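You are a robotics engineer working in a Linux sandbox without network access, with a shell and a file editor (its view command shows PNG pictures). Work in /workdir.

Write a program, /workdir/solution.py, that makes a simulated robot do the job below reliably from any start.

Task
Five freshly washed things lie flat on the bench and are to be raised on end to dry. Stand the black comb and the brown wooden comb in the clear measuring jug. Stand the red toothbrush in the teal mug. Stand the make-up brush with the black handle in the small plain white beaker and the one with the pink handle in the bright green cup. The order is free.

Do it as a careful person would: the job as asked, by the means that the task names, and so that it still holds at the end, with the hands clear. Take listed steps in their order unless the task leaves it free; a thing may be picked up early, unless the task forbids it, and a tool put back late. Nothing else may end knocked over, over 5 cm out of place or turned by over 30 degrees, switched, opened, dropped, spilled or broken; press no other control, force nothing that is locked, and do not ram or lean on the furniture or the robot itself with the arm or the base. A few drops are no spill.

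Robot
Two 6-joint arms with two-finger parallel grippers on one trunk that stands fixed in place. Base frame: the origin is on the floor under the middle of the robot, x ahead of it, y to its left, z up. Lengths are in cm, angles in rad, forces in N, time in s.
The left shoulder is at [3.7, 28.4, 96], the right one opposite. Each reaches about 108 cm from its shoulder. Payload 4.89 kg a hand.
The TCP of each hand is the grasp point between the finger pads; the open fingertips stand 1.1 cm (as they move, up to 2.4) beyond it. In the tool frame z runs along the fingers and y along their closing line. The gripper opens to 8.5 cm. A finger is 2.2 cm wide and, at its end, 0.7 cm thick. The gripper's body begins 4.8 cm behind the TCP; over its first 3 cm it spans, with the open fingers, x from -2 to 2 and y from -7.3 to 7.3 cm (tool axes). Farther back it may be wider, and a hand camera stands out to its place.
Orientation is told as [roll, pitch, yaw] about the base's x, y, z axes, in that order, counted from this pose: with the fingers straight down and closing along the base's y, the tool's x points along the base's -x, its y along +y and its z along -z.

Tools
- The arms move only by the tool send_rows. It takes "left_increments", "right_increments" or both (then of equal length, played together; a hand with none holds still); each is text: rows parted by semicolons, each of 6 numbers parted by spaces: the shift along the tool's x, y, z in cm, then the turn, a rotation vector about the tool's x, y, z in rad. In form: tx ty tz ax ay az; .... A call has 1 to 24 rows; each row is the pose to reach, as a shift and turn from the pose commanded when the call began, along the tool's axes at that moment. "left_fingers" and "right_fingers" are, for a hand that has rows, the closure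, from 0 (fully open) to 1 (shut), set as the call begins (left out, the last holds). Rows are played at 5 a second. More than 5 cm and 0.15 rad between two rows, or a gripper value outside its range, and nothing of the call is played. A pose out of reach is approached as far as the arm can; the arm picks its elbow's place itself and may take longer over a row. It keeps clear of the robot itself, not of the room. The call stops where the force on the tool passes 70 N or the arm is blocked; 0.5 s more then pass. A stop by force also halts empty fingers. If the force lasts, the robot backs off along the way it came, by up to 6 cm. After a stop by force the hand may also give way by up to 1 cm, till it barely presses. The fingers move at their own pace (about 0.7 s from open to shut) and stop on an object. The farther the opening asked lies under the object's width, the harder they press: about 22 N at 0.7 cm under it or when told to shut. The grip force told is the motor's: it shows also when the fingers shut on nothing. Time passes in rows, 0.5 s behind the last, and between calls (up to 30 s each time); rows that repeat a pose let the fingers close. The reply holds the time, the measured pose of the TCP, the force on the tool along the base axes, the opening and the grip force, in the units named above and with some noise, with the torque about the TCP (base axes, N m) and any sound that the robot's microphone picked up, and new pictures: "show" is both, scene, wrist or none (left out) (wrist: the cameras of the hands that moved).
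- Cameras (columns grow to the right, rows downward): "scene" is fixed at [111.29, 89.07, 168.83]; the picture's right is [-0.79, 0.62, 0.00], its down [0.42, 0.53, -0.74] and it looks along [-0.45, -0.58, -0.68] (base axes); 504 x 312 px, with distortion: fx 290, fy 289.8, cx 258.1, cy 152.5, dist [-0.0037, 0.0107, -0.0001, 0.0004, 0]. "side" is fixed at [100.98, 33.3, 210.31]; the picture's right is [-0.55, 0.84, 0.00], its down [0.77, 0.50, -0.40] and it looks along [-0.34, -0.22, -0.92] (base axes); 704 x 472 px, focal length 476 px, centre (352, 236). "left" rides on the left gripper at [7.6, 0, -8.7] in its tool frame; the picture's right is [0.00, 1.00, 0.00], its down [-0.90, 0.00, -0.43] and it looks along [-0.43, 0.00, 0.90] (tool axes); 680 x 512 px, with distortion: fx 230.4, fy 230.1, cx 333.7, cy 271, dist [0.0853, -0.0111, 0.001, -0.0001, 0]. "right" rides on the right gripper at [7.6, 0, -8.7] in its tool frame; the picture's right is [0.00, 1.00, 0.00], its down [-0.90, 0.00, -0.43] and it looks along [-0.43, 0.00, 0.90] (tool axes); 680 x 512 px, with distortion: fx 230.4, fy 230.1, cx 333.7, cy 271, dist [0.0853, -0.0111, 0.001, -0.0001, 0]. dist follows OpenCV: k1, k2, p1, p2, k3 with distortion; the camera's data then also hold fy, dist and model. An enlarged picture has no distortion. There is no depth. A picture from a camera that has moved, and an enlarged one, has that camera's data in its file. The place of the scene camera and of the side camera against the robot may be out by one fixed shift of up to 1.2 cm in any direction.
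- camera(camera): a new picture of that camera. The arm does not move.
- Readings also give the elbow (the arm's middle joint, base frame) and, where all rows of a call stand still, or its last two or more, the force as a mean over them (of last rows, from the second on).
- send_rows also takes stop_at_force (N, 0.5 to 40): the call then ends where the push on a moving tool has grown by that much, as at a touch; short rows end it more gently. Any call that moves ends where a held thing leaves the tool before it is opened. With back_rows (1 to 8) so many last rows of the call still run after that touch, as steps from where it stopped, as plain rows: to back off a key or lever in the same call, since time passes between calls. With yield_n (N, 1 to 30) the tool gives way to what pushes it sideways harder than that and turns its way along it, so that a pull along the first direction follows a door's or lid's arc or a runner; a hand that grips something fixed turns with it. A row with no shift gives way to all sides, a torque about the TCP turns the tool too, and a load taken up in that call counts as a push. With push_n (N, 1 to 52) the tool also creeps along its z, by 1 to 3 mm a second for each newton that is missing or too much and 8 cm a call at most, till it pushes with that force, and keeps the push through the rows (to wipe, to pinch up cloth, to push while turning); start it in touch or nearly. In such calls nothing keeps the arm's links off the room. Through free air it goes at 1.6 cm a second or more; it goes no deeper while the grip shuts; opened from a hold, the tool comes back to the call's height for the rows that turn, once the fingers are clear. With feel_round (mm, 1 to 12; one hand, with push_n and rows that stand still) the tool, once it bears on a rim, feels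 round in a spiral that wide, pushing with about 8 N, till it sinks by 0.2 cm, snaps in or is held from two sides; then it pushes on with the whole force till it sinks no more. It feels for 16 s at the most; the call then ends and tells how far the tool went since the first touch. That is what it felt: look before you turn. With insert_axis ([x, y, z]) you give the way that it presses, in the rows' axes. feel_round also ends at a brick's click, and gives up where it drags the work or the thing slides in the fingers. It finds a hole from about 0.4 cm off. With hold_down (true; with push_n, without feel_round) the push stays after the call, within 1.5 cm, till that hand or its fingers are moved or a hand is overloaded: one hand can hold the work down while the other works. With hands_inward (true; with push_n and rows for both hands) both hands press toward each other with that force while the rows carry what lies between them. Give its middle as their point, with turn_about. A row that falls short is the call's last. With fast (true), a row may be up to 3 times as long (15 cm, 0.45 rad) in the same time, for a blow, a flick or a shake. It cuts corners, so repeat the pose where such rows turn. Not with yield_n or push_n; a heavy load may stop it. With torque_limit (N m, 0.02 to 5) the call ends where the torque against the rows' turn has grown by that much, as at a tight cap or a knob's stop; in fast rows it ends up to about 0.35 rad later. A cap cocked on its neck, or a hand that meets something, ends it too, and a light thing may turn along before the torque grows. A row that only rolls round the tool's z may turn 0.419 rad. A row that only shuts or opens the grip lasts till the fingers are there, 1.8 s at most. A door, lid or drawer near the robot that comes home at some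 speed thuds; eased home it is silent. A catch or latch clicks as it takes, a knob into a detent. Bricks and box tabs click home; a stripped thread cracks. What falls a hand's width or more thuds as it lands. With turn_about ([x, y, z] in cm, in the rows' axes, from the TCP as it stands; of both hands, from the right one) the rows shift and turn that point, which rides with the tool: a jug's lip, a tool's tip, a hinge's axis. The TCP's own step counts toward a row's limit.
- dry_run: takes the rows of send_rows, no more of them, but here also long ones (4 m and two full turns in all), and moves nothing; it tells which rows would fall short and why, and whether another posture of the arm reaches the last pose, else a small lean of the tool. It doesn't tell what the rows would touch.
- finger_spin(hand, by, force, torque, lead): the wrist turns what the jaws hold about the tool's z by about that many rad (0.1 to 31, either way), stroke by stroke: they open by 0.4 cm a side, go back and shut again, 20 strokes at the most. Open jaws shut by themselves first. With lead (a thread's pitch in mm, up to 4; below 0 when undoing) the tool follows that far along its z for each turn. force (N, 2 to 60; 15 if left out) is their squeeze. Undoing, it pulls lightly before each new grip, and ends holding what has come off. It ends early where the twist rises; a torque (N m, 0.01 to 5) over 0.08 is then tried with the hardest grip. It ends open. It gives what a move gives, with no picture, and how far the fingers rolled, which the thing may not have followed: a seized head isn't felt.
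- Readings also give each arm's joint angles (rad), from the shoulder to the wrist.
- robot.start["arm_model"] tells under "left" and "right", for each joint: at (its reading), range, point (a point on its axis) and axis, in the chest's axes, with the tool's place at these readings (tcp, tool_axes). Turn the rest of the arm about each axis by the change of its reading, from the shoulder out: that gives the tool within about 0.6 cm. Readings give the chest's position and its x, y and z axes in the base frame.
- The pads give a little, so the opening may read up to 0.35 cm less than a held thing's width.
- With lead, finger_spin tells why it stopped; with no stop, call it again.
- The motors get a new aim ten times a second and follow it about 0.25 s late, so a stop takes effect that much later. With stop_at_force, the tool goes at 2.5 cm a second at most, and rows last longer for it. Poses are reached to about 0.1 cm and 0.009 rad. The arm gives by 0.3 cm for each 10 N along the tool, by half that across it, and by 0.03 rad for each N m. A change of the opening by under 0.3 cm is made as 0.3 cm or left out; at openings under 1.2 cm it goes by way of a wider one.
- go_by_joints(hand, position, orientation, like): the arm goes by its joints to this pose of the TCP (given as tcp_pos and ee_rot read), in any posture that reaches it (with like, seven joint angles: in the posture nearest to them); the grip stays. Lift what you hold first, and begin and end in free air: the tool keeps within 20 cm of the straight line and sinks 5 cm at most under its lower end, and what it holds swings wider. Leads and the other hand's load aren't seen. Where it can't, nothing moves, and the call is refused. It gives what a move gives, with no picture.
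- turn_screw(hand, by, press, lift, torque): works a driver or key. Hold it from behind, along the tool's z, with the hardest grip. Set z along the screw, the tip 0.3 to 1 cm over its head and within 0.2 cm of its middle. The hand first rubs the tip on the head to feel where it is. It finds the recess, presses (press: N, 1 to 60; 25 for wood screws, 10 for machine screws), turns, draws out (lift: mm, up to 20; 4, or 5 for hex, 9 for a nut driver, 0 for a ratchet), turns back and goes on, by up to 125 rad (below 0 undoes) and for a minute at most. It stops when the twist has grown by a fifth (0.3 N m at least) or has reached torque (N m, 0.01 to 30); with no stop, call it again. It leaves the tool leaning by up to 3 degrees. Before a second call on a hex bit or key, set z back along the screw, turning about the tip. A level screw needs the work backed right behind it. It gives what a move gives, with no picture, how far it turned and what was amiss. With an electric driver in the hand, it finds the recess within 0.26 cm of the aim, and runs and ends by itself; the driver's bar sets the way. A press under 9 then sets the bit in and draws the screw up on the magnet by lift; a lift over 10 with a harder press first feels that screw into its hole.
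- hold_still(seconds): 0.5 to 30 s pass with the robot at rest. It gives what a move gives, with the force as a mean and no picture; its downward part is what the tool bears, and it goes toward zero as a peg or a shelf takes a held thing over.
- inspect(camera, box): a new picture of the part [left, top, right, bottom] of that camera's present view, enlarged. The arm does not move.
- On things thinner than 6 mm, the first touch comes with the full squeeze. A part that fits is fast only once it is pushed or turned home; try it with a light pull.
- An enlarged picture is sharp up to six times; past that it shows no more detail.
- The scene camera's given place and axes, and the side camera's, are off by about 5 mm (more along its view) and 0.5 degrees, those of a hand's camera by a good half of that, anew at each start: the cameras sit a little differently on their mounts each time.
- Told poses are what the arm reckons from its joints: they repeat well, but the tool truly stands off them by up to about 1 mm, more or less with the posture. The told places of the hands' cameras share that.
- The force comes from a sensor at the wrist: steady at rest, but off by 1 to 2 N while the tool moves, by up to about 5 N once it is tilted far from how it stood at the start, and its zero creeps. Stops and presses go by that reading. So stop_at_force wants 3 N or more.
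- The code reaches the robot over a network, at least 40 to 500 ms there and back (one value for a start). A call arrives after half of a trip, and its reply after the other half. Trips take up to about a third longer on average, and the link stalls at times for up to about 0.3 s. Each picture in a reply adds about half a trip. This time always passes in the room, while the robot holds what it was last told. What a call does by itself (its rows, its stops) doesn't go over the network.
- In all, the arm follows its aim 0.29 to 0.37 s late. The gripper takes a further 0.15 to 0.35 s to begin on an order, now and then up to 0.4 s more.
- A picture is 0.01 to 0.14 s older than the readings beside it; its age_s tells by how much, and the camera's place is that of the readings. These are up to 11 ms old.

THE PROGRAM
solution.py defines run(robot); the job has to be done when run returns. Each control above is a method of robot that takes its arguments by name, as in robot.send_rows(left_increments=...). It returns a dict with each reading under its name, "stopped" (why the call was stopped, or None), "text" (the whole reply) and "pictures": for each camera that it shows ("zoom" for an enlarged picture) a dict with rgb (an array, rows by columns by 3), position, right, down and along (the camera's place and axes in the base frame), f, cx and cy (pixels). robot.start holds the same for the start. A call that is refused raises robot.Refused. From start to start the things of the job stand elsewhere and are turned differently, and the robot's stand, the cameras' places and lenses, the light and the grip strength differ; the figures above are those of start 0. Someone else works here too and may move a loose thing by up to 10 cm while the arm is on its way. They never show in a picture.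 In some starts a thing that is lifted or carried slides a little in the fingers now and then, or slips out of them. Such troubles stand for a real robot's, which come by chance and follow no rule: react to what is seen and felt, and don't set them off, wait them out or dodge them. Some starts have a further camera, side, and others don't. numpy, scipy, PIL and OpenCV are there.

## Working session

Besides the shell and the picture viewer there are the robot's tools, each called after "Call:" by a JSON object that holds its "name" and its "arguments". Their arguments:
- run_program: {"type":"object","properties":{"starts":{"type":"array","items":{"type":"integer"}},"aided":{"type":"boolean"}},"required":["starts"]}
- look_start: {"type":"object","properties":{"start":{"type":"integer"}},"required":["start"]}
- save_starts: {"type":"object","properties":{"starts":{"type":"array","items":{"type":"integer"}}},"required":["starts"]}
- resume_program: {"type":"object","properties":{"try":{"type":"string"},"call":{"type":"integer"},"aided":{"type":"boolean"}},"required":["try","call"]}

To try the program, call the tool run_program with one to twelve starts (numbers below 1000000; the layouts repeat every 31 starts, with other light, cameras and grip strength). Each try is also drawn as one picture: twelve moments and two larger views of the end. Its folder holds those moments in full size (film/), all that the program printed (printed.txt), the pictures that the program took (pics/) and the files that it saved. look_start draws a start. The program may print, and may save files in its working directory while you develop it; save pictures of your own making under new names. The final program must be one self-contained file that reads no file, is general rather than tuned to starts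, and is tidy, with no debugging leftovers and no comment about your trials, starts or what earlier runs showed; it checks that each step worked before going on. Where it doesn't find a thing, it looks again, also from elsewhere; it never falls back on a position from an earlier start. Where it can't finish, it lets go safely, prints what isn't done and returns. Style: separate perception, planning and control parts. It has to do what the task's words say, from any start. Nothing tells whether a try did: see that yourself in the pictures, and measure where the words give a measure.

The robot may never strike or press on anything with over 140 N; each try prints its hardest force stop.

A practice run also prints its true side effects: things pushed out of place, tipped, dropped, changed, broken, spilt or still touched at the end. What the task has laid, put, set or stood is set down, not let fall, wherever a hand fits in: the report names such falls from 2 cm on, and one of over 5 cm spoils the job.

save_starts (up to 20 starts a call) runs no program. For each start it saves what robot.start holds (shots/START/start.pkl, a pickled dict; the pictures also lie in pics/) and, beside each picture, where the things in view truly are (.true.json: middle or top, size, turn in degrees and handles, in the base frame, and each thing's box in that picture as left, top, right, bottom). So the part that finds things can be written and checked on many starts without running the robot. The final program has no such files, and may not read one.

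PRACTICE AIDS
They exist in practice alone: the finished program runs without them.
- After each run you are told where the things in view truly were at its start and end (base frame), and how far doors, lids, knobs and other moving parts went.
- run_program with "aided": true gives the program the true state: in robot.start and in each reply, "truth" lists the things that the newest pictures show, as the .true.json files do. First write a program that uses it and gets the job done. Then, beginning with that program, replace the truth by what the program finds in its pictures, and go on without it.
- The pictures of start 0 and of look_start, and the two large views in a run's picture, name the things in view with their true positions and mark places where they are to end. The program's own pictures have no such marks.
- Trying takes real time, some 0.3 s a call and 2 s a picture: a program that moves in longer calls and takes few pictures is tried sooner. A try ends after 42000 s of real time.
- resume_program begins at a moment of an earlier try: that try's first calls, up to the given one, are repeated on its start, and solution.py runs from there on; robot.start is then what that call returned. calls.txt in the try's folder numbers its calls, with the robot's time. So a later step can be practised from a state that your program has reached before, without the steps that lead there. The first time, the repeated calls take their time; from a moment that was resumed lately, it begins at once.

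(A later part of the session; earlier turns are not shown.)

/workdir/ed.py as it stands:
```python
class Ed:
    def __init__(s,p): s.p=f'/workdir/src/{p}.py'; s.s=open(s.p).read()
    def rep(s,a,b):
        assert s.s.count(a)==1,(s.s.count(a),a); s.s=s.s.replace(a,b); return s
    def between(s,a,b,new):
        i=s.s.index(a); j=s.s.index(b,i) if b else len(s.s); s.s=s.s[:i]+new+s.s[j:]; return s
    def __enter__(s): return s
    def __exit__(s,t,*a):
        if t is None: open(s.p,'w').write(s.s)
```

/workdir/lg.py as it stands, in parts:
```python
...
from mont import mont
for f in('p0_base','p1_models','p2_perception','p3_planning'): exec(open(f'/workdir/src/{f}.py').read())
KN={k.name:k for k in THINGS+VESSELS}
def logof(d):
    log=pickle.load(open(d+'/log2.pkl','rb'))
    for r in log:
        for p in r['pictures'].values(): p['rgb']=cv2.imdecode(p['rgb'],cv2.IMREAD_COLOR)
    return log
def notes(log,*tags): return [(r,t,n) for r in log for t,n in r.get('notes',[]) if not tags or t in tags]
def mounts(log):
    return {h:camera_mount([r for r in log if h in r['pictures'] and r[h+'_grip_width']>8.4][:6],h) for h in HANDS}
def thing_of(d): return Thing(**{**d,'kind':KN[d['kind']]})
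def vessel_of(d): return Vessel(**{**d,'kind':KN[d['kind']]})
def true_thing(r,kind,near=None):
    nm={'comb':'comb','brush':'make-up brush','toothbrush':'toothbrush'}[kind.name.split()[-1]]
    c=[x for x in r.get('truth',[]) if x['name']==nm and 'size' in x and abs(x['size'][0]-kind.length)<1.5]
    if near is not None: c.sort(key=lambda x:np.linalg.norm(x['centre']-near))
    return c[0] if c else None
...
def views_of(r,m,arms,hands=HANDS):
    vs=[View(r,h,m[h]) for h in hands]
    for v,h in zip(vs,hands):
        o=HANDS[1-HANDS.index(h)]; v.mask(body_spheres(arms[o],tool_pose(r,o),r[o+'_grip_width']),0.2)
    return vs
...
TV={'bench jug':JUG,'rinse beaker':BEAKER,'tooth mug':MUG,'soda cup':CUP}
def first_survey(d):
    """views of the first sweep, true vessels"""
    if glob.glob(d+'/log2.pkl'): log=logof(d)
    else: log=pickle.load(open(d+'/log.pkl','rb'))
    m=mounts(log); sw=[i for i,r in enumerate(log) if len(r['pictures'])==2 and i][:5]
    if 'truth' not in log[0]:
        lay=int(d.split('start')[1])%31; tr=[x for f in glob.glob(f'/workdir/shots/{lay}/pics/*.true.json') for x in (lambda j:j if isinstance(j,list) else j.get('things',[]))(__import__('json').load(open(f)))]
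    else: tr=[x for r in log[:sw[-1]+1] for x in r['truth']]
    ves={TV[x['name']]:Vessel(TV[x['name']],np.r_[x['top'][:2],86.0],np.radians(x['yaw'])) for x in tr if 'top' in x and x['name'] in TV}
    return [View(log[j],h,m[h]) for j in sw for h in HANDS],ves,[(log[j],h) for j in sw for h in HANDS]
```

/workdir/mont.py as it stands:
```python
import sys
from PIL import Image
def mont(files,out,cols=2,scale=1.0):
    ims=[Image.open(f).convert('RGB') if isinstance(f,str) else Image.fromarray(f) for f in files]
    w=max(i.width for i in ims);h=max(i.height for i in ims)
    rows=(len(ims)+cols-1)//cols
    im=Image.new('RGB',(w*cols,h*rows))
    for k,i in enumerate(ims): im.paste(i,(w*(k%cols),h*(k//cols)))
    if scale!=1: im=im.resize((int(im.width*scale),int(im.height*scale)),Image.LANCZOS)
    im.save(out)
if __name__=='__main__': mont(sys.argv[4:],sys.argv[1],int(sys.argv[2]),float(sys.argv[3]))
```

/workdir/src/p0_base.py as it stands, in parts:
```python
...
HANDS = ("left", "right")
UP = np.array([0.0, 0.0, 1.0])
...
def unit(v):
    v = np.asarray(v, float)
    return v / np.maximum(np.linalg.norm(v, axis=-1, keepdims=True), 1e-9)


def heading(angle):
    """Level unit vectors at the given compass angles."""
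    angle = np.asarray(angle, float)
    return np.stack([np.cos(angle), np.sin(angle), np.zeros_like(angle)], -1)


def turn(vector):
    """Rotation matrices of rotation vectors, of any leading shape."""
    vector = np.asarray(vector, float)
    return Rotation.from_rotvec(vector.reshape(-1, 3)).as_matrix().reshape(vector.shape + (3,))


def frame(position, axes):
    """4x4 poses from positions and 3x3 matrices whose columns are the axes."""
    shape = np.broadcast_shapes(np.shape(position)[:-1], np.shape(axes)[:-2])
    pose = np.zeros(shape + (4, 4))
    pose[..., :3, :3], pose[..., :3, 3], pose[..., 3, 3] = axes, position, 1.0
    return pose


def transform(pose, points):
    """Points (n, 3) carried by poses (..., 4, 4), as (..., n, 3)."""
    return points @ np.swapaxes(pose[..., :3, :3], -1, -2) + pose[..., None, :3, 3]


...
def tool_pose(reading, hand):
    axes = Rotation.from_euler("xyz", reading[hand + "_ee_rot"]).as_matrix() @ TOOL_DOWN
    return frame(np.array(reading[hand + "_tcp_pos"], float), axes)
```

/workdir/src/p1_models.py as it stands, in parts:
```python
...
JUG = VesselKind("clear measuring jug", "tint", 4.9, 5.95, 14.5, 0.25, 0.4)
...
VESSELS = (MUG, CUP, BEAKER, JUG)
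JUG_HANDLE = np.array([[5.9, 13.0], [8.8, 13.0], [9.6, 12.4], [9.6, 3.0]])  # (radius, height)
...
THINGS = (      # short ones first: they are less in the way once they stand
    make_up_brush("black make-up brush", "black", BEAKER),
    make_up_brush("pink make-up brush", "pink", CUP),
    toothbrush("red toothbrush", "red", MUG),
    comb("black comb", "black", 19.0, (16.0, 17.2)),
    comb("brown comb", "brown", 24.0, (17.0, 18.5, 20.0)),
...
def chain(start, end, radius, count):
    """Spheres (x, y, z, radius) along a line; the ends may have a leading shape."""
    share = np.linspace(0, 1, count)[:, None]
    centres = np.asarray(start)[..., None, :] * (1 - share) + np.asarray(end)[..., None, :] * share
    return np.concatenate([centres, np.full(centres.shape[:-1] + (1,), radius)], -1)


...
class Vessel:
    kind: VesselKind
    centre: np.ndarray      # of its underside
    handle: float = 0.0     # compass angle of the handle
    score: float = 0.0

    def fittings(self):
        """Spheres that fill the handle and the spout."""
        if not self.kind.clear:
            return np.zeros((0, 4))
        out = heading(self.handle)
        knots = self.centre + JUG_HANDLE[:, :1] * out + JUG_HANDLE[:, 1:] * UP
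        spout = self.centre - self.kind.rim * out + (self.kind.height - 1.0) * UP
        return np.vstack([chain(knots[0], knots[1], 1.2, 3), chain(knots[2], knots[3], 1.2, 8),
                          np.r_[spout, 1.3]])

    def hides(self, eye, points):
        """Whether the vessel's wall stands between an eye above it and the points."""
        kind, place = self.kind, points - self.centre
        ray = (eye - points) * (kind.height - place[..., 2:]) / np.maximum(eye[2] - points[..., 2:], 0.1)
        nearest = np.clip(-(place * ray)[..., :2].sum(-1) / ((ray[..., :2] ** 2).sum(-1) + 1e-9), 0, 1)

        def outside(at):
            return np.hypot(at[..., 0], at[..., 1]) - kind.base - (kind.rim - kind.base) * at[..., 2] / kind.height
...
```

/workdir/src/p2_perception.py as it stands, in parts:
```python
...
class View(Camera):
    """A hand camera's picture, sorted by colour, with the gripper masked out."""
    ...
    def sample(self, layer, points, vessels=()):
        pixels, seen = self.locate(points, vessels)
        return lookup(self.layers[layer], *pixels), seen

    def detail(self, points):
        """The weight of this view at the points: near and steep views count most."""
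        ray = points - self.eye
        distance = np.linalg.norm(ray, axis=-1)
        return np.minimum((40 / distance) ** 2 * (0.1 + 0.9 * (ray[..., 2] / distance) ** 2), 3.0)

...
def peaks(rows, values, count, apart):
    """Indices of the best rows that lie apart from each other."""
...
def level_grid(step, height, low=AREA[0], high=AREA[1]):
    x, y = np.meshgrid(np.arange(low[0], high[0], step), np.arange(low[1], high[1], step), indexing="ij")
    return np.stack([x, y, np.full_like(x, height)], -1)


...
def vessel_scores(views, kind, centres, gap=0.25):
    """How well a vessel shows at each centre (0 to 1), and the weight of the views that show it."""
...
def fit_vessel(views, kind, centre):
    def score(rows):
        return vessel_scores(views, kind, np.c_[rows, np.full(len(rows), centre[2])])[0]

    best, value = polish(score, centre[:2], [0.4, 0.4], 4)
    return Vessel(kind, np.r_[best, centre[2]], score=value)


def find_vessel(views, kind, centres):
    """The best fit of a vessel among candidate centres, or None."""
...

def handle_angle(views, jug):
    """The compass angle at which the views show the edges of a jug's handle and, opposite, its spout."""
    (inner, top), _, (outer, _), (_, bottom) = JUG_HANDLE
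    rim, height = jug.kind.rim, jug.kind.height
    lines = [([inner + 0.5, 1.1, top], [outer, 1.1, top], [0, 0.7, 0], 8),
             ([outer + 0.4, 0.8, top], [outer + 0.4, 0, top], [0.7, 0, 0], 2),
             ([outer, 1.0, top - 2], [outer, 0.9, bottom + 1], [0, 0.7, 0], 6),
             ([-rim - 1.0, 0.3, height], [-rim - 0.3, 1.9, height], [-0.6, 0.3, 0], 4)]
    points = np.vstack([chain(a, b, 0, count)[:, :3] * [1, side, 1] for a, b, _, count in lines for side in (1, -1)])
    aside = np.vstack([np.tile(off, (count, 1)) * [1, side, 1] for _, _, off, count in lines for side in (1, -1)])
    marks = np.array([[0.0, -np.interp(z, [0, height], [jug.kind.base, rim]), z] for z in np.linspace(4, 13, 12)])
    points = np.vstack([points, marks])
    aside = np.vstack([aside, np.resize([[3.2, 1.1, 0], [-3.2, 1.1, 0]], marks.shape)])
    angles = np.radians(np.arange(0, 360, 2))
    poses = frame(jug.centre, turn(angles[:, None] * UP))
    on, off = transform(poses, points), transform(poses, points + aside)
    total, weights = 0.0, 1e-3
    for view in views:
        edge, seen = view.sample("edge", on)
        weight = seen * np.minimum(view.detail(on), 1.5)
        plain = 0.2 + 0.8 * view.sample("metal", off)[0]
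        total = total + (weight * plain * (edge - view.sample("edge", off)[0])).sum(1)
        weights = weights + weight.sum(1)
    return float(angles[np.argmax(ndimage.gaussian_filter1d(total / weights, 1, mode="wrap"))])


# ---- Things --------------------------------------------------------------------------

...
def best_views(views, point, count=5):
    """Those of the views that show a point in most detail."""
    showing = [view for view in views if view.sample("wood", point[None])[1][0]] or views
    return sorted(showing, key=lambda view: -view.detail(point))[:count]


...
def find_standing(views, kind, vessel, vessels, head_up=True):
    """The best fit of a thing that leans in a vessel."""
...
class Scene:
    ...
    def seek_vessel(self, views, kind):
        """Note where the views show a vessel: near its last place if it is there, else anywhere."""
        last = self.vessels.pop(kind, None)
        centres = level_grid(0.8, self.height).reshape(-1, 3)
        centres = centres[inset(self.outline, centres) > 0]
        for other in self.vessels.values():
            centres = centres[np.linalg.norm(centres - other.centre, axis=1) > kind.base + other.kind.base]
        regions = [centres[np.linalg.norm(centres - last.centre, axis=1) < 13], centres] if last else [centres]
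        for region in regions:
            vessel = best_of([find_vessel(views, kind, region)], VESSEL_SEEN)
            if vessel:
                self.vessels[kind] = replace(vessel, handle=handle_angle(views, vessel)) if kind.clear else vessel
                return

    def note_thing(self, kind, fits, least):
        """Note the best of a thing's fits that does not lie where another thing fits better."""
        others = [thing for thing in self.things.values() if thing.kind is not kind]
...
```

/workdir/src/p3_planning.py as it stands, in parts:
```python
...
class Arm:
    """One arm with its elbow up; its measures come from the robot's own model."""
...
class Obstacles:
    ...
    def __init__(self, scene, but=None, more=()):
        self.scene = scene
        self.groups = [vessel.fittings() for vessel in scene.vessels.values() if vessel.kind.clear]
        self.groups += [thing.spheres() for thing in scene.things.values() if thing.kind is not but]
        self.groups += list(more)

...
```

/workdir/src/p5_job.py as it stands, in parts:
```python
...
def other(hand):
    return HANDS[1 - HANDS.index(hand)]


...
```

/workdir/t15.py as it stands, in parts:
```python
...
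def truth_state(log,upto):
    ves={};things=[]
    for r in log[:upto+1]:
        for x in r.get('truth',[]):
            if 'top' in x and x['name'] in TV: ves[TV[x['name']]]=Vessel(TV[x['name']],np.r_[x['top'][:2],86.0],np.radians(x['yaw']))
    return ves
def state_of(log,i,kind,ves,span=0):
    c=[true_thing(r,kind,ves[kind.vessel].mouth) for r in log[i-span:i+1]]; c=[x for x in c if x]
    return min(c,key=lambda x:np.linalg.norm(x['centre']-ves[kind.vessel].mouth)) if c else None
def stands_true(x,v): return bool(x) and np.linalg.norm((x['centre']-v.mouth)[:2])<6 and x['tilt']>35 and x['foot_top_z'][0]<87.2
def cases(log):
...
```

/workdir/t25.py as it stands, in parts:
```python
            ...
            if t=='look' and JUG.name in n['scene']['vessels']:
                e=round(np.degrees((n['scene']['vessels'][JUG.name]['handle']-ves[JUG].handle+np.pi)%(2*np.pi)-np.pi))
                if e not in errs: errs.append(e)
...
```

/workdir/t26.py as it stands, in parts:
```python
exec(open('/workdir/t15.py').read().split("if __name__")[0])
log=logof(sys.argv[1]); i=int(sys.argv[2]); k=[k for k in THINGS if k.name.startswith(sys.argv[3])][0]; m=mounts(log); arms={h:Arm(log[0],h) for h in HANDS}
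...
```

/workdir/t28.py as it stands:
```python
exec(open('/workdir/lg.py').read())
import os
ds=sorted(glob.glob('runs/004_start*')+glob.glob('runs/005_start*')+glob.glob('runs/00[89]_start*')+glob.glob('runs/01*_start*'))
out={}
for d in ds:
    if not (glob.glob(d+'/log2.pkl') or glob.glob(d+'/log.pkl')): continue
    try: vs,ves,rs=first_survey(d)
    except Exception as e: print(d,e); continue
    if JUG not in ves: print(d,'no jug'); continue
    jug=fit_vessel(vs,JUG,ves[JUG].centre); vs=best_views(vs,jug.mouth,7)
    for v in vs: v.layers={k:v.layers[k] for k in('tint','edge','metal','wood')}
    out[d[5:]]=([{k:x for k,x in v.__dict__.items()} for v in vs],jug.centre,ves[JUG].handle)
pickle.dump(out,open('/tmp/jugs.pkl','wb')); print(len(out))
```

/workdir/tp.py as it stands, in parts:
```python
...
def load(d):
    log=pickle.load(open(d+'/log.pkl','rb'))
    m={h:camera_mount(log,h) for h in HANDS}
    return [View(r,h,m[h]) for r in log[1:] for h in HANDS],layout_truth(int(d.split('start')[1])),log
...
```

```bash
cd /workdir; ls /tmp/jugs.pkl || python3 t28.py; sed -i 's/^for G,SC,W0 in.*/for G,SC,W0 in((.45,.12,3),(.6,.12,3),(.8,.12,3),(.6,.07,3),(.6,.18,3),(.6,.12,8)):/' t29.py; python3 t29.py
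```

```text
/tmp/jugs.pkl
old true [0.07 0.07 0.08 0.12] false [0.07 0.12 0.13 0.14] margin [-0.05 -0.05 -0.01 -0.    0.01  0.01]
bars 0.45 0.12 3 true [-0.06 -0.01  0.06  0.26] false [-0.04  0.08  0.08  0.09] margin [-0.14  0.01  0.08  0.1   0.11  0.14]
  sum true [0.15 0.15 0.27 0.5 ] false [0.03 0.12 0.15 0.15] margin [-0.    0.12  0.17  0.21  0.25  0.35]
bars 0.6 0.12 3 true [-0.07  0.07  0.11  0.31] false [-0.04  0.05  0.08  0.13] margin [-0.15 -0.    0.12  0.14  0.14  0.2 ]
  sum true [0.13 0.24 0.28 0.58] false [0.03 0.14 0.14 0.19] margin [0.   0.11 0.2  0.21 0.31 0.32]
bars 0.8 0.12 3 true [-0.08  0.03  0.03  0.36] false [-0.05  0.06  0.1   0.14] margin [-0.19 -0.03  0.06  0.08  0.16  0.22]
  sum true [0.12 0.17 0.29 0.61] false [0.05 0.16 0.18 0.2 ] margin [0.   0.09 0.11 0.2  0.31 0.38]
bars 0.6 0.07 3 true [-0.02  0.07  0.16  0.41] false [-0.04  0.08  0.08  0.2 ] margin [-0.1   0.    0.1   0.19  0.19  0.27]
  sum true [0.18 0.28 0.32 0.67] false [0.01 0.13 0.13 0.24] margin [0.06 0.13 0.26 0.3  0.34 0.46]
bars 0.6 0.18 3 true [-0.08  0.05  0.09  0.21] false [-0.03  0.04  0.06  0.1 ] margin [-0.14 -0.06  0.08  0.12  0.13  0.13]
  sum true [0.13 0.21 0.22 0.51] false [0.05 0.15 0.15 0.16] margin [-0.01  0.06  0.13  0.18  0.21  0.26]
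bars 0.6 0.12 8 true [-0.06  0.03  0.1   0.27] false [-0.03  0.03  0.04  0.07] margin [-0.1   0.04  0.05  0.13  0.13  0.18]
  sum true [0.14 0.23 0.27 0.55] false [0.04 0.13 0.13 0.14] margin [0.02 0.16 0.19 0.19 0.28 0.3 ]
```

```bash
cd /workdir; cat t10.py; cat t22.py; ls runs; python3 t10.py runs/009_start0 runs/009_start1 2>&1 | tail -30
```

```text
exec(open('/workdir/lg.py').read())
def trace(log,least=1.0):
    last={}
    for i,r in enumerate(log):
        for x in r.get('truth',[]):
            if 'top' in x: key=x['name'];p=np.array(x['top'])
            elif 'size' in x and x['name'] in('comb','toothbrush'): key=x['name']+str(round(x['size'][0]));p=np.array(x['centre'])
            else: continue
            if key in last and np.linalg.norm(p-last[key][1])>least and p[2]<87.5 and last[key][1][2]<87.5: print('  moved',key,last[key],'->',i,p,x['yaw'])
            last[key]=(i,p)
if __name__=='__main__':
  for d in sys.argv[1:]:
    log=pickle.load(open(d+'/log2.pkl','rb')); print(d); trace(log,0.45)
exec(open('/workdir/lg.py').read())
# calls of one hand in a range: pose, pad height, width, force, truth of a kind
log=pickle.load(open(sys.argv[1]+'/log2.pkl','rb')); h=sys.argv[2]; k=[k for k in THINGS if k.name.startswith(sys.argv[3])][0]
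for i in range(int(sys.argv[4]),int(sys.argv[5])):
    r=log[i]; T=tool_pose(r,h); x=true_thing(r,k,T[:3,3]); w=r[h+'_grip_width']
    print(i,round(r['time']),np.round(T[:3,3],1),np.round(r[h+'_ee_rot'],2),'pad %.2f'%lowest_pad(T,min(w,8.5)),'w',w,'F',r[h+'_ft_force'],(r['stopped'] or '')[:30] or '',{a:b for a,b in r['call'][1].items() if a!='show'} or '',(x['centre'],x['yaw'],x['tilt']) if x and r['pictures'] else '',[t for t,n in r.get('notes',[])] or '')
003_start0
004_start1
004_start10
004_start13
004_start20
004_start25
004_start26
004_start29
004_start7
005_start32
005_start38
005_start41
005_start44
005_start57
005_start61
006_start0
007_start0
008_start1
008_start2
008_start3
008_start4
008_start5
008_start6
009_start0
009_start1
010_start21
010_start5
010_start6
010_start9
011_start16
011_start20
011_start22
runs/009_start0
  moved tooth mug (169, array([ 69.7, -36.4,  86.5])) -> 170 [ 69.6 -36.4  87. ] -16.0
  moved tooth mug (171, array([ 69.6, -36.4,  87. ])) -> 172 [ 69.5 -36.4  86.5] -16.0
  moved comb24 (308, array([67.7, 38.8, 86.2])) -> 309 [71.9 32.1 86.2] -171.0
  moved rinse beaker (590, array([63.6,  5. , 86.5])) -> 591 [62.9  4.3 86.5] 64.0
  moved rinse beaker (591, array([62.9,  4.3, 86.5])) -> 592 [62.3  3.7 86.5] 66.0
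runs/009_start1
```

```bash
cd /workdir; python3 t22.py runs/009_start0 left brown 300 314 | cut -c1-220; python3 - <<'E'
import pickle
log=pickle.load(open('/workdir/runs/009_start0/log2.pkl','rb'))
print(log[309]['truth'][:4]); print(len(log))
E
```

```text
300 999 [ 74.6  19.6 104.2] [ 0.   -0.67 -1.31] pad 101.67 w 2.81 F [0.9, -1.9, -0.4] stopped in row 5 (left hand):  {'stop_at_force': 4.0}  
301 1002 [ 74.6  19.6 104.2] [-0.   -0.67 -1.31] pad 101.81 w 4.52 F [0.9, -1.5, -0.7]  {'left_fingers': 0.47058823529411764}  
302 1004 [ 74.2  21.1 106.2] [-0.   -0.67 -1.31] pad 103.78 w 4.52 F [1.1, -2.2, -1.0]    
303 1007 [ 73.1  25.  111.3] [-0.   -0.67 -1.31] pad 108.87 w 4.52 F [1.1, -2.3, -1.0]    
304 1008 [ 73.1  25.  111.3] [-0.   -0.67 -1.31] pad 108.86 w 4.52 F [1.2, -2.3, -1.1]   ([67.7, 38.8, 86.2], -176.0, 0) ['look']
305 1015 [ 73.1  25.  111.3] [-0.   -0.67 -1.31] pad 108.86 w 4.49 F [1.0, -2.0, -0.8]    
306 1020 [79.2 39.6 97.1] [0.   0.34 0.06] pad 94.62 w 4.49 F [-0.4, -0.5, 0.1]    
307 1022 [79.2 39.6 97.1] [0.   0.34 0.06] pad 94.61 w 4.49 F [-0.4, -0.3, -0.1]   ([67.7, 38.8, 86.2], -176.0, 0) ['look']
308 1024 [77.6 39.4 92.2] [-0.    0.35  0.06] pad 89.80 w 4.49 F [-1.0, -0.3, 0.3]    
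309 1027 [76.2 39.4 89.5] [0.   0.36 0.05] pad 87.09 w 4.49 F [-1.0, -0.4, 0.1]  {'stop_at_force': 7.0}  
310 1028 [76.2 39.4 89.5] [0.   0.36 0.05] pad 87.08 w 4.49 F [-0.7, -0.6, 0.1]   ([71.9, 32.1, 86.2], -171.0, 0) ['look']
311 1031 [77.1 39.4 91.9] [0.   0.36 0.05] pad 89.49 w 4.52 F [-1.1, -0.5, -0.3]    
312 1033 [79.4 39.5 97.9] [0.   0.36 0.05] pad 95.44 w 4.52 F [-1.1, -0.1, -0.4]    
313 1036 [81.4 33.4 97. ] [0.   0.35 0.16] pad 94.57 w 4.49 F [-0.9, -0.7, 0.0]    
[{'name': 'toothbrush', 'centre': [79.3, -43.7, 86.7], 'size': [18.0, 1.4, 1.5], 'yaw': -90.0, 'tilt': 0, 'foot_top_z': [86.0, 87.5]}, {'name': 'tooth mug', 'top': [69.5, -36.4, 86.5], 'size': [4.0, 4.0], 'yaw': -16.0}, {'name': 'comb', 'centre': [74.2, 22.0, 94.4], 'size': [19.0, 2.8, 0.5], 'yaw': 111.0, 'tilt': 55, 'foot_top_z': [86.4, 102.4]}, {'name': 'bench jug', 'top': [73.7, 22.8, 86.4], 'size': [7.2, 7.2], 'yaw': -173.0}]
613
```

```bash
cd /workdir; cat > e7.py <<'E'
from ed import Ed
with Ed('p1_models') as e:
    e.rep('''    handle: float = 0.0     # compass angle of the handle
    score: float = 0.0

    def fittings(self):
        """Spheres that fill the handle and the spout."""
        if not self.kind.clear:
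            return np.zeros((0, 4))
        out = heading(self.handle)
        knots = self.centre + JUG_HANDLE[:, :1] * out + JUG_HANDLE[:, 1:] * UP
        spout = self.centre - self.kind.rim * out + (self.kind.height - 1.0) * UP
        return np.vstack([chain(knots[0], knots[1], 1.2, 3), chain(knots[2], knots[3], 1.2, 8),
                          np.r_[spout, 1.3]])
''','''    handles: tuple = ()     # compass angles at which its handle may be
    score: float = 0.0

    def fittings(self):
        """Spheres that fill the handle and the spout."""
        spheres = [np.zeros((0, 4))]
        for out in heading(self.handles):
            knots = self.centre + JUG_HANDLE[:, :1] * out + JUG_HANDLE[:, 1:] * UP
            spout = self.centre - self.kind.rim * out + (self.kind.height - 1.0) * UP
            spheres += [chain(knots[0], knots[1], 1.2, 3), chain(knots[2], knots[3], 1.2, 8), np.r_[spout, 1.3]]
        return np.vstack(spheres)

    def offset(self, other):
        return float(np.linalg.norm(self.centre - other.centre))
''')
with Ed('p2_perception') as e:
    e.between('def handle_angle(views, jug):','# ---- Things ---','''def handle_edges(views, jug, poses):
    """How well the edges of a jug's handle, spout and scale show at each of its poses."""
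    (inner, top), _, (outer, _), (_, bottom) = JUG_HANDLE
    rim, height = jug.rim, jug.height
    lines = [([inner + 0.5, 1.1, top], [outer, 1.1, top], [0, 0.7, 0], 8),
             ([outer + 0.4, 0.8, top], [outer + 0.4, 0, top], [0.7, 0, 0], 2),
             ([outer, 1.0, top - 2], [outer, 0.9, bottom + 1], [0, 0.7, 0], 6),
             ([-rim - 1.0, 0.3, height], [-rim - 0.3, 1.9, height], [-0.6, 0.3, 0], 4)]
    points = [chain(a, b, 0, count)[:, :3] * [1, side, 1] for a, b, _, count in lines for side in (1, -1)]
    aside = [np.tile(off, (count, 1)) * [1, side, 1] for _, _, off, count in lines for side in (1, -1)]
    marks = np.array([[0.0, -np.interp(z, [0, height], [jug.base, rim]), z] for z in np.linspace(4, 13, 12)])
    points = np.vstack([*points, marks])
    aside = np.vstack([*aside, np.resize([[3.2, 1.1, 0], [-3.2, 1.1, 0]], marks.shape)])
    on, off = transform(poses, points), transform(poses, points + aside)
    total, weights = 0.0, 1e-3
    for view in views:
        edge, seen = view.sample("edge", on)
        weight = seen * np.minimum(view.detail(on), 1.5)
        plain = 0.2 + 0.8 * view.sample("metal", off)[0]
        total = total + (weight * plain * (edge - view.sample("edge", off)[0])).sum(1)
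        weights = weights + weight.sum(1)
    return total / weights


def handle_shade(views, poses):
    """How much darker than the bench on both sides a jug's handle shows at each of its poses."""
    (inner, top), _, (outer, _), (_, bottom) = JUG_HANDLE
    bars = (chain([inner + 1.0, 0, top], [outer - 0.3, 0, top], 0, 6),
            chain([outer, 0, top - 1.5], [outer, 0, bottom + 0.8], 0, 10))
    total, weights = 0.0, 4.0
    for bar, view in product(bars, views):
        points = transform(poses, bar[:, :3])
        across = unit(np.cross(points[:, -1:] - points[:, :1], points - view.eye))
        broad = np.minimum(abs((across * poses[:, None, :3, 1]).sum(-1, keepdims=True)), 1)
        half = broad + 0.3 * np.sqrt(1 - broad ** 2)
        weight, steps = np.minimum(view.detail(points), 1.5) * view.sample("metal", points)[0] ** 2, []
        for side in (across, -across):
            on, on_seen = view.sample("tint", points + side * np.maximum(half - 0.6, 0))
            off, off_seen = view.sample("tint", points + side * (half + 0.6))
            weight = weight * on_seen * off_seen * view.sample("metal", points + side * (half + 0.6))[0]
            steps.append(np.clip((on - off) / 0.07, -1, 1))
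        total, weights = total + (weight * np.min(steps, 0)).sum(1), weights + weight.sum(1)
    return total / weights


def handle_angles(views, jug):
    """The compass angles at which a jug's handle may be: one, unless the views leave it in doubt."""
    angles, views = np.radians(np.arange(0, 360, 3)), best_views(views, jug.mouth, 7)
    poses = frame(jug.centre, turn(angles[:, None] * UP))
    scores = handle_shade(views, poses) + 2 * handle_edges(views, jug.kind, poses)
    scores = ndimage.gaussian_filter1d(scores, 0.7, mode="wrap")
    return tuple(angles[i] for i in peaks(heading(angles), scores, 4, 0.35) if scores[i] > scores.max() - 0.15)


''')
    e.rep('''            if vessel:
                self.vessels[kind] = replace(vessel, handle=handle_angle(views, vessel)) if kind.clear else vessel
                return
''','''            if vessel:
                if kind.clear:
                    vessel.handles = last.handles if last and last.offset(vessel) < 1 else handle_angles(views, vessel)
                self.vessels[kind] = vessel
                return
''')
with Ed('p3_planning') as e:
    e.rep("for vessel in scene.vessels.values() if vessel.kind.clear]","for vessel in scene.vessels.values() if vessel.handles]")
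E
python3 e7.py
python3 - <<'E'
import re
s=open('/workdir/lg.py').read()
s=s.replace("def vessel_of(d): return Vessel(**{**d,'kind':KN[d['kind']]})","""def vessel_of(d):
    d=dict(d)
    if 'handle' in d: h=d.pop('handle'); d['handles']=(h,) if 'jug' in d['kind'] else ()
    return Vessel(**{**d,'kind':KN[d['kind']]})
def tves(x): return Vessel(TV[x['name']],np.r_[x['top'][:2],86.0],(np.radians(x['yaw']),) if 'jug' in x['name'] else ())""")
s=s.replace("Vessel(TV[x['name']],np.r_[x['top'][:2],86.0],np.radians(x['yaw'])) for x in tr","tves(x) for x in tr")
open('/workdir/lg.py','w').write(s)
for f in('t15.py','t25.py'):
    s=open('/workdir/'+f).read().replace("Vessel(TV[x['name']],np.r_[x['top'][:2],86.0],np.radians(x['yaw']))","tves(x)")
    s=s.replace("n['scene']['vessels'][JUG.name]['handle']-ves[JUG].handle","vessel_of(n['scene']['vessels'][JUG.name]).handles[0]-ves[JUG].handles[0]")
    open('/workdir/'+f,'w').write(s)
E
cat > t30.py <<'E'
exec(open('/workdir/lg.py').read())
data=pickle.load(open('/tmp/jugs.pkl','rb'))
def mk(d): v=View.__new__(View); v.__dict__.update(d); return v
print([[round(np.degrees((h-a+np.pi)%(2*np.pi)-np.pi)) for h in handle_angles([mk(v) for v in vs],Vessel(JUG,c))] for d,(vs,c,a) in data.items()])
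E
python3 t30.py
cat > t31.py <<'E'
exec(open('/workdir/lg.py').read())
# hover looks: scores of nearby vessels at their true place, and the best false fit round them
res={k:[] for k in VESSELS}
for d in sys.argv[1:]:
    log=logof(d); m=mounts(log); arms={h:Arm(log[0],h) for h in HANDS}
    for r,t,n in notes(log,'look'):
        if len(n['hands'])!=1 or n['load']: continue
        h=n['hands'][0]; T=tool_pose(r,h)
        if T[2,3]>103: continue
        vs=views_of(r,m,arms,(h,)); V=[vessel_of(v) for v in n['scene']['vessels'].values()]
        for v in V:
            dist=np.linalg.norm((v.centre-T[:3,3])[:2])
            if dist>30: continue
            same=fit_vessel(vs,v.kind,v.centre); w=vessel_scores(vs,v.kind,v.centre[None])[1][0]/min(vs[0].detail(v.centre),1.5)
            c=level_grid(0.8,v.centre[2],v.centre[:2]-12,v.centre[:2]+12).reshape(-1,3); c=c[np.linalg.norm(c-v.centre,axis=1)>3]
            for o in V:
                if o is not v: c=c[np.linalg.norm(c-o.centre,axis=1)>o.kind.base+v.kind.base]
            f=find_vessel(vs,v.kind,c); fs=f.score if f and f.offset(v)>2 else 0
            res[v.kind].append((same.score,same.offset(v),w,fs,dist,T[2,3]))
pickle.dump({k.name:v for k,v in res.items()},open('/tmp/t31.pkl','wb'))
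for k,v in res.items():
    v=np.array(v); print(k.name,len(v))
    for lo,hi in((0,.3),(.3,.6),(.6,.85),(.85,1.1)):
        s=v[(v[:,2]>=lo)&(v[:,2]<hi)]
        if len(s): print('  shown',lo,len(s),'true',np.percentile(s[:,0],[0,10,50]).round(2),'off',np.percentile(s[:,1],[50,90,100]).round(1),'false',np.percentile(s[:,3],[50,90,100]).round(2),'false-true max',(s[:,3]-s[:,0]).max().round(2))
E
python3 t31.py runs/010_* runs/011_* runs/009_*
```

```text
[[2], [-2], [0], [0], [-2], [0], [0], [1], [-1], [-2, -83, -173], [1], [3], [3], [1], [2], [-2], [0], [1], [0], [-1], [-1], [2], [0], [0], [-1], [-2], [0], [0], [-1]]
teal mug 55
  shown 0 40 true [0. 0. 0.] off [0.  0.5 1.2] false [0.   0.23 0.36] false-true max 0.0
  shown 0.3 4 true [0.46 0.47 0.5 ] off [0.9 1.2 1.2] false [0.3  0.37 0.38] false-true max -0.12
  shown 0.6 4 true [0.58 0.59 0.65] off [0.4 0.4 0.4] false [0.38 0.39 0.39] false-true max -0.2
  shown 0.85 7 true [0.58 0.59 0.61] off [0.5 0.6 0.6] false [0.   0.15 0.38] false-true max -0.32
bright green cup 68
  shown 0 49 true [0.   0.   0.16] off [0.2 0.4 0.8] false [0.   0.27 0.41] false-true max 0.0
  shown 0.3 10 true [0.16 0.42 0.5 ] off [0.4 0.8 0.8] false [0.19 0.34 0.41] false-true max -0.01
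  shown 0.6 4 true [0.52 0.55 0.63] off [0.3 0.4 0.5] false [0.35 0.41 0.41] false-true max -0.23
  shown 0.85 5 true [0.59 0.61 0.64] off [0.2 0.4 0.5] false [0.34 0.38 0.4 ] false-true max -0.24
white beaker 48
  shown 0 18 true [0. 0. 0.] off [0.  0.2 0.5] false [0.   0.05 0.25] false-true max 0.1
  shown 0.3 12 true [0.   0.   0.06] off [0.4 0.6 0.7] false [0.07 0.18 0.39] false-true max 0.15
  shown 0.6 8 true [0.16 0.18 0.22] off [0.4 0.6 0.9] false [0.38 0.39 0.4 ] false-true max 0.19
  shown 0.85 10 true [0.36 0.36 0.43] off [0.3 0.4 0.5] false [0.27 0.36 0.37] false-true max -0.1
clear measuring jug 34
  shown 0 29 true [0.   0.   0.02] off [0.  0.4 1.2] false [0.12 0.24 0.27] false-true max 0.23
  shown 0.3 5 true [0.36 0.39 0.49] off [0.3 0.3 0.3] false [0.23 0.3  0.31] false-true max -0.13
```

```bash
cd /workdir; cat > t32.py <<'E'
import sys
args=sys.argv[1:]; sys.argv=sys.argv[:1]; __name__='x'
exec(open('/workdir/t15.py').read())
base=thing_scores
def per_view(power):
    def f(views,kind,poses,vessels=(),part_count=None):
        s=np.array([base([v],kind,poses,vessels,part_count) for v in views])
        return np.maximum((np.maximum(s,0)**power).mean(0),0)**(1/power)
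    return f
def mix(views,kind,poses,vessels=(),part_count=None):
    return 0.5*base(views,kind,poses,vessels,part_count)+0.5*per_view(.5)(views,kind,poses,vessels,part_count)
V={'base':base,'pv.5':per_view(.5),'pv1':per_view(1),'mix':mix}; out={n:[] for n in V}
for d in args:
    log=logof(d); nsv=0
    for tag,i,span,vs,kinds in cases(log):
        ves=truth_state(log,i); nsv+=tag=='sv'
        if tag=='sv' and nsv>1 and i<len(log)-8: continue
        for k in kinds:
            x=state_of(log,i,k,ves,span); st=stands_true(x,ves[k.vessel])
            for n,fn in V.items():
                thing_scores=fn; f=find_standing(vs,k,ves[k.vessel],list(ves.values()))
                out[n].append((tag=='cl',st,f.score if f else 0,np.linalg.norm(f.middle-x['centre']) if st and f else 0,THINGS.index(k)))
for n,o in out.items():
    o=np.array(o,float)
    for cl in(1,0):
        s=o[(o[:,0]==cl)&(o[:,1]==1)]; e=o[(o[:,0]==cl)&(o[:,1]==0)]
        print(n,'close' if cl else 'survey','true',np.sort(s[:,2])[[0,1,2,3,len(s)//2]].round(2),'err',np.sort(s[:,3])[[len(s)//2,-4,-3,-2,-1]].round(1),'false',np.sort(e[:,2])[-3:].round(2))
E
python3 t32.py runs/010_* runs/011_*
```

```text
base close true [0.52 0.52 0.52 0.53 0.66] err [0.4 0.5 0.5 0.6 4.4] false []
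base survey true [0.2  0.26 0.29 0.33 0.55] err [0.3 0.5 0.5 1.1 4.1] false [0.18 0.19 0.2 ]
pv.5 close true [0.36 0.41 0.41 0.41 0.59] err [0.3 0.5 0.5 0.6 0.9] false []
pv.5 survey true [0.28 0.29 0.31 0.32 0.52] err [0.3 0.5 0.5 0.5 0.5] false [0.15 0.16 0.16]
pv1 close true [0.37 0.43 0.45 0.47 0.59] err [0.3 0.5 0.5 0.5 0.9] false []
pv1 survey true [0.32 0.32 0.35 0.37 0.53] err [0.3 0.5 0.5 0.5 0.5] false [0.16 0.17 0.17]
mix close true [0.46 0.47 0.47 0.5  0.62] err [0.4 0.5 0.5 0.5 0.7] false []
mix survey true [0.28 0.29 0.3  0.34 0.54] err [0.3 0.5 0.5 0.5 0.5] false [0.16 0.17 0.18]
```

```bash
cd /workdir; grep -h "^survey" runs/01*/printed.txt runs/009*/printed.txt | cut -c1-150 | head -40; grep -h " st " runs/01*/printed.txt | head -40
```

```text
survey 85.75 [0.63, 0.64, 0.59, 0.5] [('black m', 0.76, 0), ('pink ma', 0.83, 0), ('red too', 0.61, 0), ('black c', 0.79, 0), ('brown c', 0.91, 0)]
survey 85.93 [0.64, 0.62, 0.58, 0.4] [('black m', 0.62, 1), ('pink ma', 0.58, 1), ('red too', 0.69, 1), ('black c', 0.32, 1), ('brown c', 0.74, 1)]
survey 86.0 [0.72, 0.73, 0.65, 0.61] [('black m', 0.74, 0), ('pink ma', 0.81, 0), ('red too', 0.64, 0), ('black c', 0.75, 0), ('brown c', 0.88, 0)]
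survey 85.98 [0.65, 0.66, 0.57, 0.48] [('black m', 0.6, 1), ('pink ma', 0.65, 1), ('red too', 0.62, 1), ('black c', 0.36, 1), ('brown c', 0.64, 1)]
survey 86.25 [0.6, 0.74, 0.63, 0.53] [('black m', 0.75, 0), ('pink ma', 0.82, 0), ('red too', 0.68, 0), ('black c', 0.86, 0), ('brown c', 0.92, 0)]
survey 86.0 [0.56, 0.61, 0.51, 0.38] [('black m', 0.76, 1), ('pink ma', 0.57, 1), ('red too', 0.69, 1), ('black c', 0.38, 1), ('brown c', 0.7, 1)]
survey 86.25 [0.54, 0.6, 0.6, 0.43] [('black m', 0.71, 0), ('pink ma', 0.76, 0), ('red too', 0.53, 0), ('black c', 0.64, 0), ('brown c', 0.92, 0)]
survey 85.96 [0.56, 0.54, 0.46, 0.35] [('black m', 0.65, 1), ('pink ma', 0.6, 1), ('red too', 0.47, 1), ('black c', 0.36, 1), ('brown c', 0.57, 1)]
survey 86.0 [0.69, 0.64, 0.64, 0.51] [('black m', 0.79, 0), ('pink ma', 0.81, 0), ('red too', 0.68, 0), ('black c', 0.72, 0), ('brown c', 0.85, 0)]
survey 85.99 [0.66, 0.59, 0.54, 0.51] [('black m', 0.5, 1), ('pink ma', 0.7, 1), ('red too', 0.65, 1), ('black c', 0.78, 0), ('brown c', 0.86, 0)]
survey 85.99 [0.66, 0.59, 0.48, 0.46] [('black m', 0.5, 1), ('pink ma', 0.7, 1), ('red too', 0.66, 1), ('black c', 0.34, 1), ('brown c', 0.59, 1)]
survey 86.0 [0.7, 0.73, 0.7, 0.57] [('black m', 0.72, 0), ('pink ma', 0.77, 0), ('red too', 0.65, 0), ('black c', 0.81, 0), ('brown c', 0.93, 0)]
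survey 85.95 [0.7, 0.66, 0.6, 0.57] [('black m', 0.45, 1), ('pink ma', 0.6, 1), ('red too', 0.65, 0), ('black c', 0.81, 0), ('brown c', 0.93, 0)]
survey 85.95 [0.7, 0.65, 0.59, 0.58] [('black m', 0.45, 1), ('pink ma', 0.61, 1), ('red too', 0.63, 0), ('black c', 0.81, 0), ('brown c', 0.93, 0)]
survey 85.95 [0.64, 0.66, 0.58, 0.48] [('black m', 0.45, 1), ('pink ma', 0.6, 1), ('red too', 0.47, 1), ('black c', 0.47, 1), ('brown c', 0.61, 1)]
survey 86.0 [0.65, 0.74, 0.55, 0.43] [('black m', 0.76, 0), ('pink ma', 0.78, 0), ('black c', 0.68, 0), ('brown c', 0.85, 0)]
survey 85.95 [0.6, 0.64, 0.53, 0.33] [('black m', 0.57, 1), ('pink ma', 0.41, 1), ('red too', 0.6, 1), ('black c', 0.31, 1), ('brown c', 0.64, 1)]
survey 85.75 [0.63, 0.67, 0.66, 0.37] [('black m', 0.75, 0), ('pink ma', 0.8, 0), ('red too', 0.73, 0), ('black c', 0.88, 0), ('brown c', 0.83, 0)]
survey 85.9 [0.69, 0.71, 0.7, 0.41] [('black m', 0.77, 0), ('pink ma', 0.77, 0), ('red too', 0.73, 0), ('black c', 0.9, 0), ('brown c', 0.87, 0)]
survey 85.9 [0.69, 0.72, 0.7, 0.43] [('black m', 0.78, 0), ('pink ma', 0.79, 0), ('red too', 0.74, 0), ('black c', 0.91, 0), ('brown c', 0.86, 0)]
survey 85.9 [0.7, 0.67, 0.7, 0.38] [('black m', 0.77, 0), ('pink ma', 0.44, 1), ('red too', 0.51, 0), ('black c', 0.9, 0), ('brown c', 0.87, 0)]
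survey 85.9 [0.69, 0.68, 0.7, 0.4] [('black m', 0.76, 0), ('pink ma', 0.45, 1), ('red too', 0.52, 0), ('black c', 0.9, 0), ('brown c', 0.86, 0)]
survey 85.9 [0.7, 0.67, 0.7, 0.32] [('black m', 0.77, 0), ('pink ma', 0.44, 1), ('red too', 0.51, 0), ('black c', 0.23, 1), ('brown c', 0.68, 1)]
survey 85.9 [0.7, 0.68, 0.7, 0.33] [('black m', 0.77, 0), ('pink ma', 0.45, 1), ('red too', 0.5, 0), ('black c', 0.24, 1), ('brown c', 0.68, 1)]
survey 85.9 [0.68, 0.68, 0.7, 0.32] [('black m', 0.76, 0), ('pink ma', 0.44, 1), ('red too', 0.46, 0), ('black c', 0.23, 1), ('brown c', 0.68, 1)]
survey 85.9 [0.65, 0.67, 0.64, 0.32] [('black m', 0.24, 1), ('pink ma', 0.43, 1), ('red too', 0.66, 1), ('black c', 0.27, 1), ('brown c', 0.69, 1)]
survey 86.5 [0.52, 0.61, 0.64, 0.52] [('black m', 0.72, 0), ('pink ma', 0.77, 0), ('red too', 0.61, 0), ('black c', 0.76, 0), ('brown c', 0.76, 0)]
survey 85.98 [0.54, 0.65, 0.44, 0.51] [('black m', 0.25, 1), ('pink ma', 0.74, 0), ('red too', 0.56, 0), ('black c', 0.8, 0), ('brown c', 0.83, 0)]
survey 85.98 [0.53, 0.59, 0.45, 0.53] [('black m', 0.24, 1), ('pink ma', 0.44, 1), ('red too', 0.49, 0), ('black c', 0.81, 0), ('brown c', 0.85, 0)]
survey 85.98 [0.5, 0.6, 0.44, 0.43] [('black m', 0.24, 1), ('pink ma', 0.43, 1), ('red too', 0.55, 1), ('black c', 0.27, 1), ('brown c', 0.72, 1)]
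black m h0.67 0.5 v0.70 0.1 v0.63 0.1 st 0.68
pink ma h0.81 0.3 v0.78 0.1 v0.74 0.1 st 0.68
red too h0.69 0.2 v0.77 0.1 v0.73 0.1 st 0.72
black c h0.83 0.1 v0.41 0.2 v0.44 0.3 st 0.59
brown c h0.84 0.4 v0.37 0.3 v0.32 0.3 st 0.70
black m h0.70 0.2 v0.68 0.3 v0.67 0.4 st 0.75
pink ma h0.91 0.0 v0.72 0.2 v0.71 0.2 st 0.71
red too h0.75 0.1 v0.77 0.1 v0.79 0.1 st 0.72
black c h0.51 0.2 v0.32 0.3 v0.34 0.2 st 0.56
brown c h0.70 1.0 v0.25 0.3 v0.29 0.1 st 0.56
black m h0.72 0.4 v0.69 0.1 v0.62 0.1 st 0.69
pink ma h0.90 0.4 v0.67 0.1 v0.66 0.0 st 0.73
red too h0.64 0.3 v0.73 0.2 v0.75 0.2 st 0.69
black c h0.77 1.0 h0.74 0.1 v0.39 0.1 v0.34 0.1 st 0.70
brown c h0.90 0.1 v0.40 0.2 v0.36 0.2 st 0.79
black m h0.70 0.6 v0.64 0.2 v0.62 0.4 st 0.69
pink ma h0.90 0.1 v0.68 0.1 v0.72 0.2 st 0.69
red too h0.61 0.1 v0.70 0.3 v0.73 0.3 st 0.80
black c h0.73 0.2 v0.42 0.3 v0.40 0.4 st 0.55
brown c h0.78 0.1 v0.36 0.2 v0.38 0.1 st 0.68
black m h0.66 0.6 v0.71 0.2 v0.65 0.1 st 0.66
pink ma h0.88 0.4 v0.79 0.0 v0.80 0.0 st 0.75
red too h0.56 0.5 v0.74 0.1 v0.74 0.1 st 0.52
black c h0.74 0.1 v0.41 0.0 v0.39 0.2 st 0.70
brown c h0.82 0.1 v0.32 0.2 v0.31 0.2 st 0.67
black m h0.69 0.5 v0.71 0.2 v0.63 0.2 st 0.61
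pink ma h0.92 0.5 v0.73 0.1 v0.76 0.1 st 0.71
black c h0.53 1.0 h0.00 0.0 v0.45 0.1 v0.46 0.2 st 0.56
brown c h0.73 2.4 h0.63 0.3 v0.40 0.2 v0.36 0.2 st 0.60
red too h0.95 0.3 v0.70 0.1 v0.68 0.1 st 0.57
black m h0.00 0.0 v0.76 0.1 v0.71 0.2 st 0.61
pink ma h0.79 0.6 v0.75 0.1 v0.78 0.1 st 0.71
red too h0.50 0.5 v0.77 0.1 v0.78 0.1 st 0.49
black c h0.86 0.2 v0.43 0.3 v0.36 0.3 st 0.57
brown c h0.71 0.4 v0.21 0.1 v0.18 0.2 st 0.57
```

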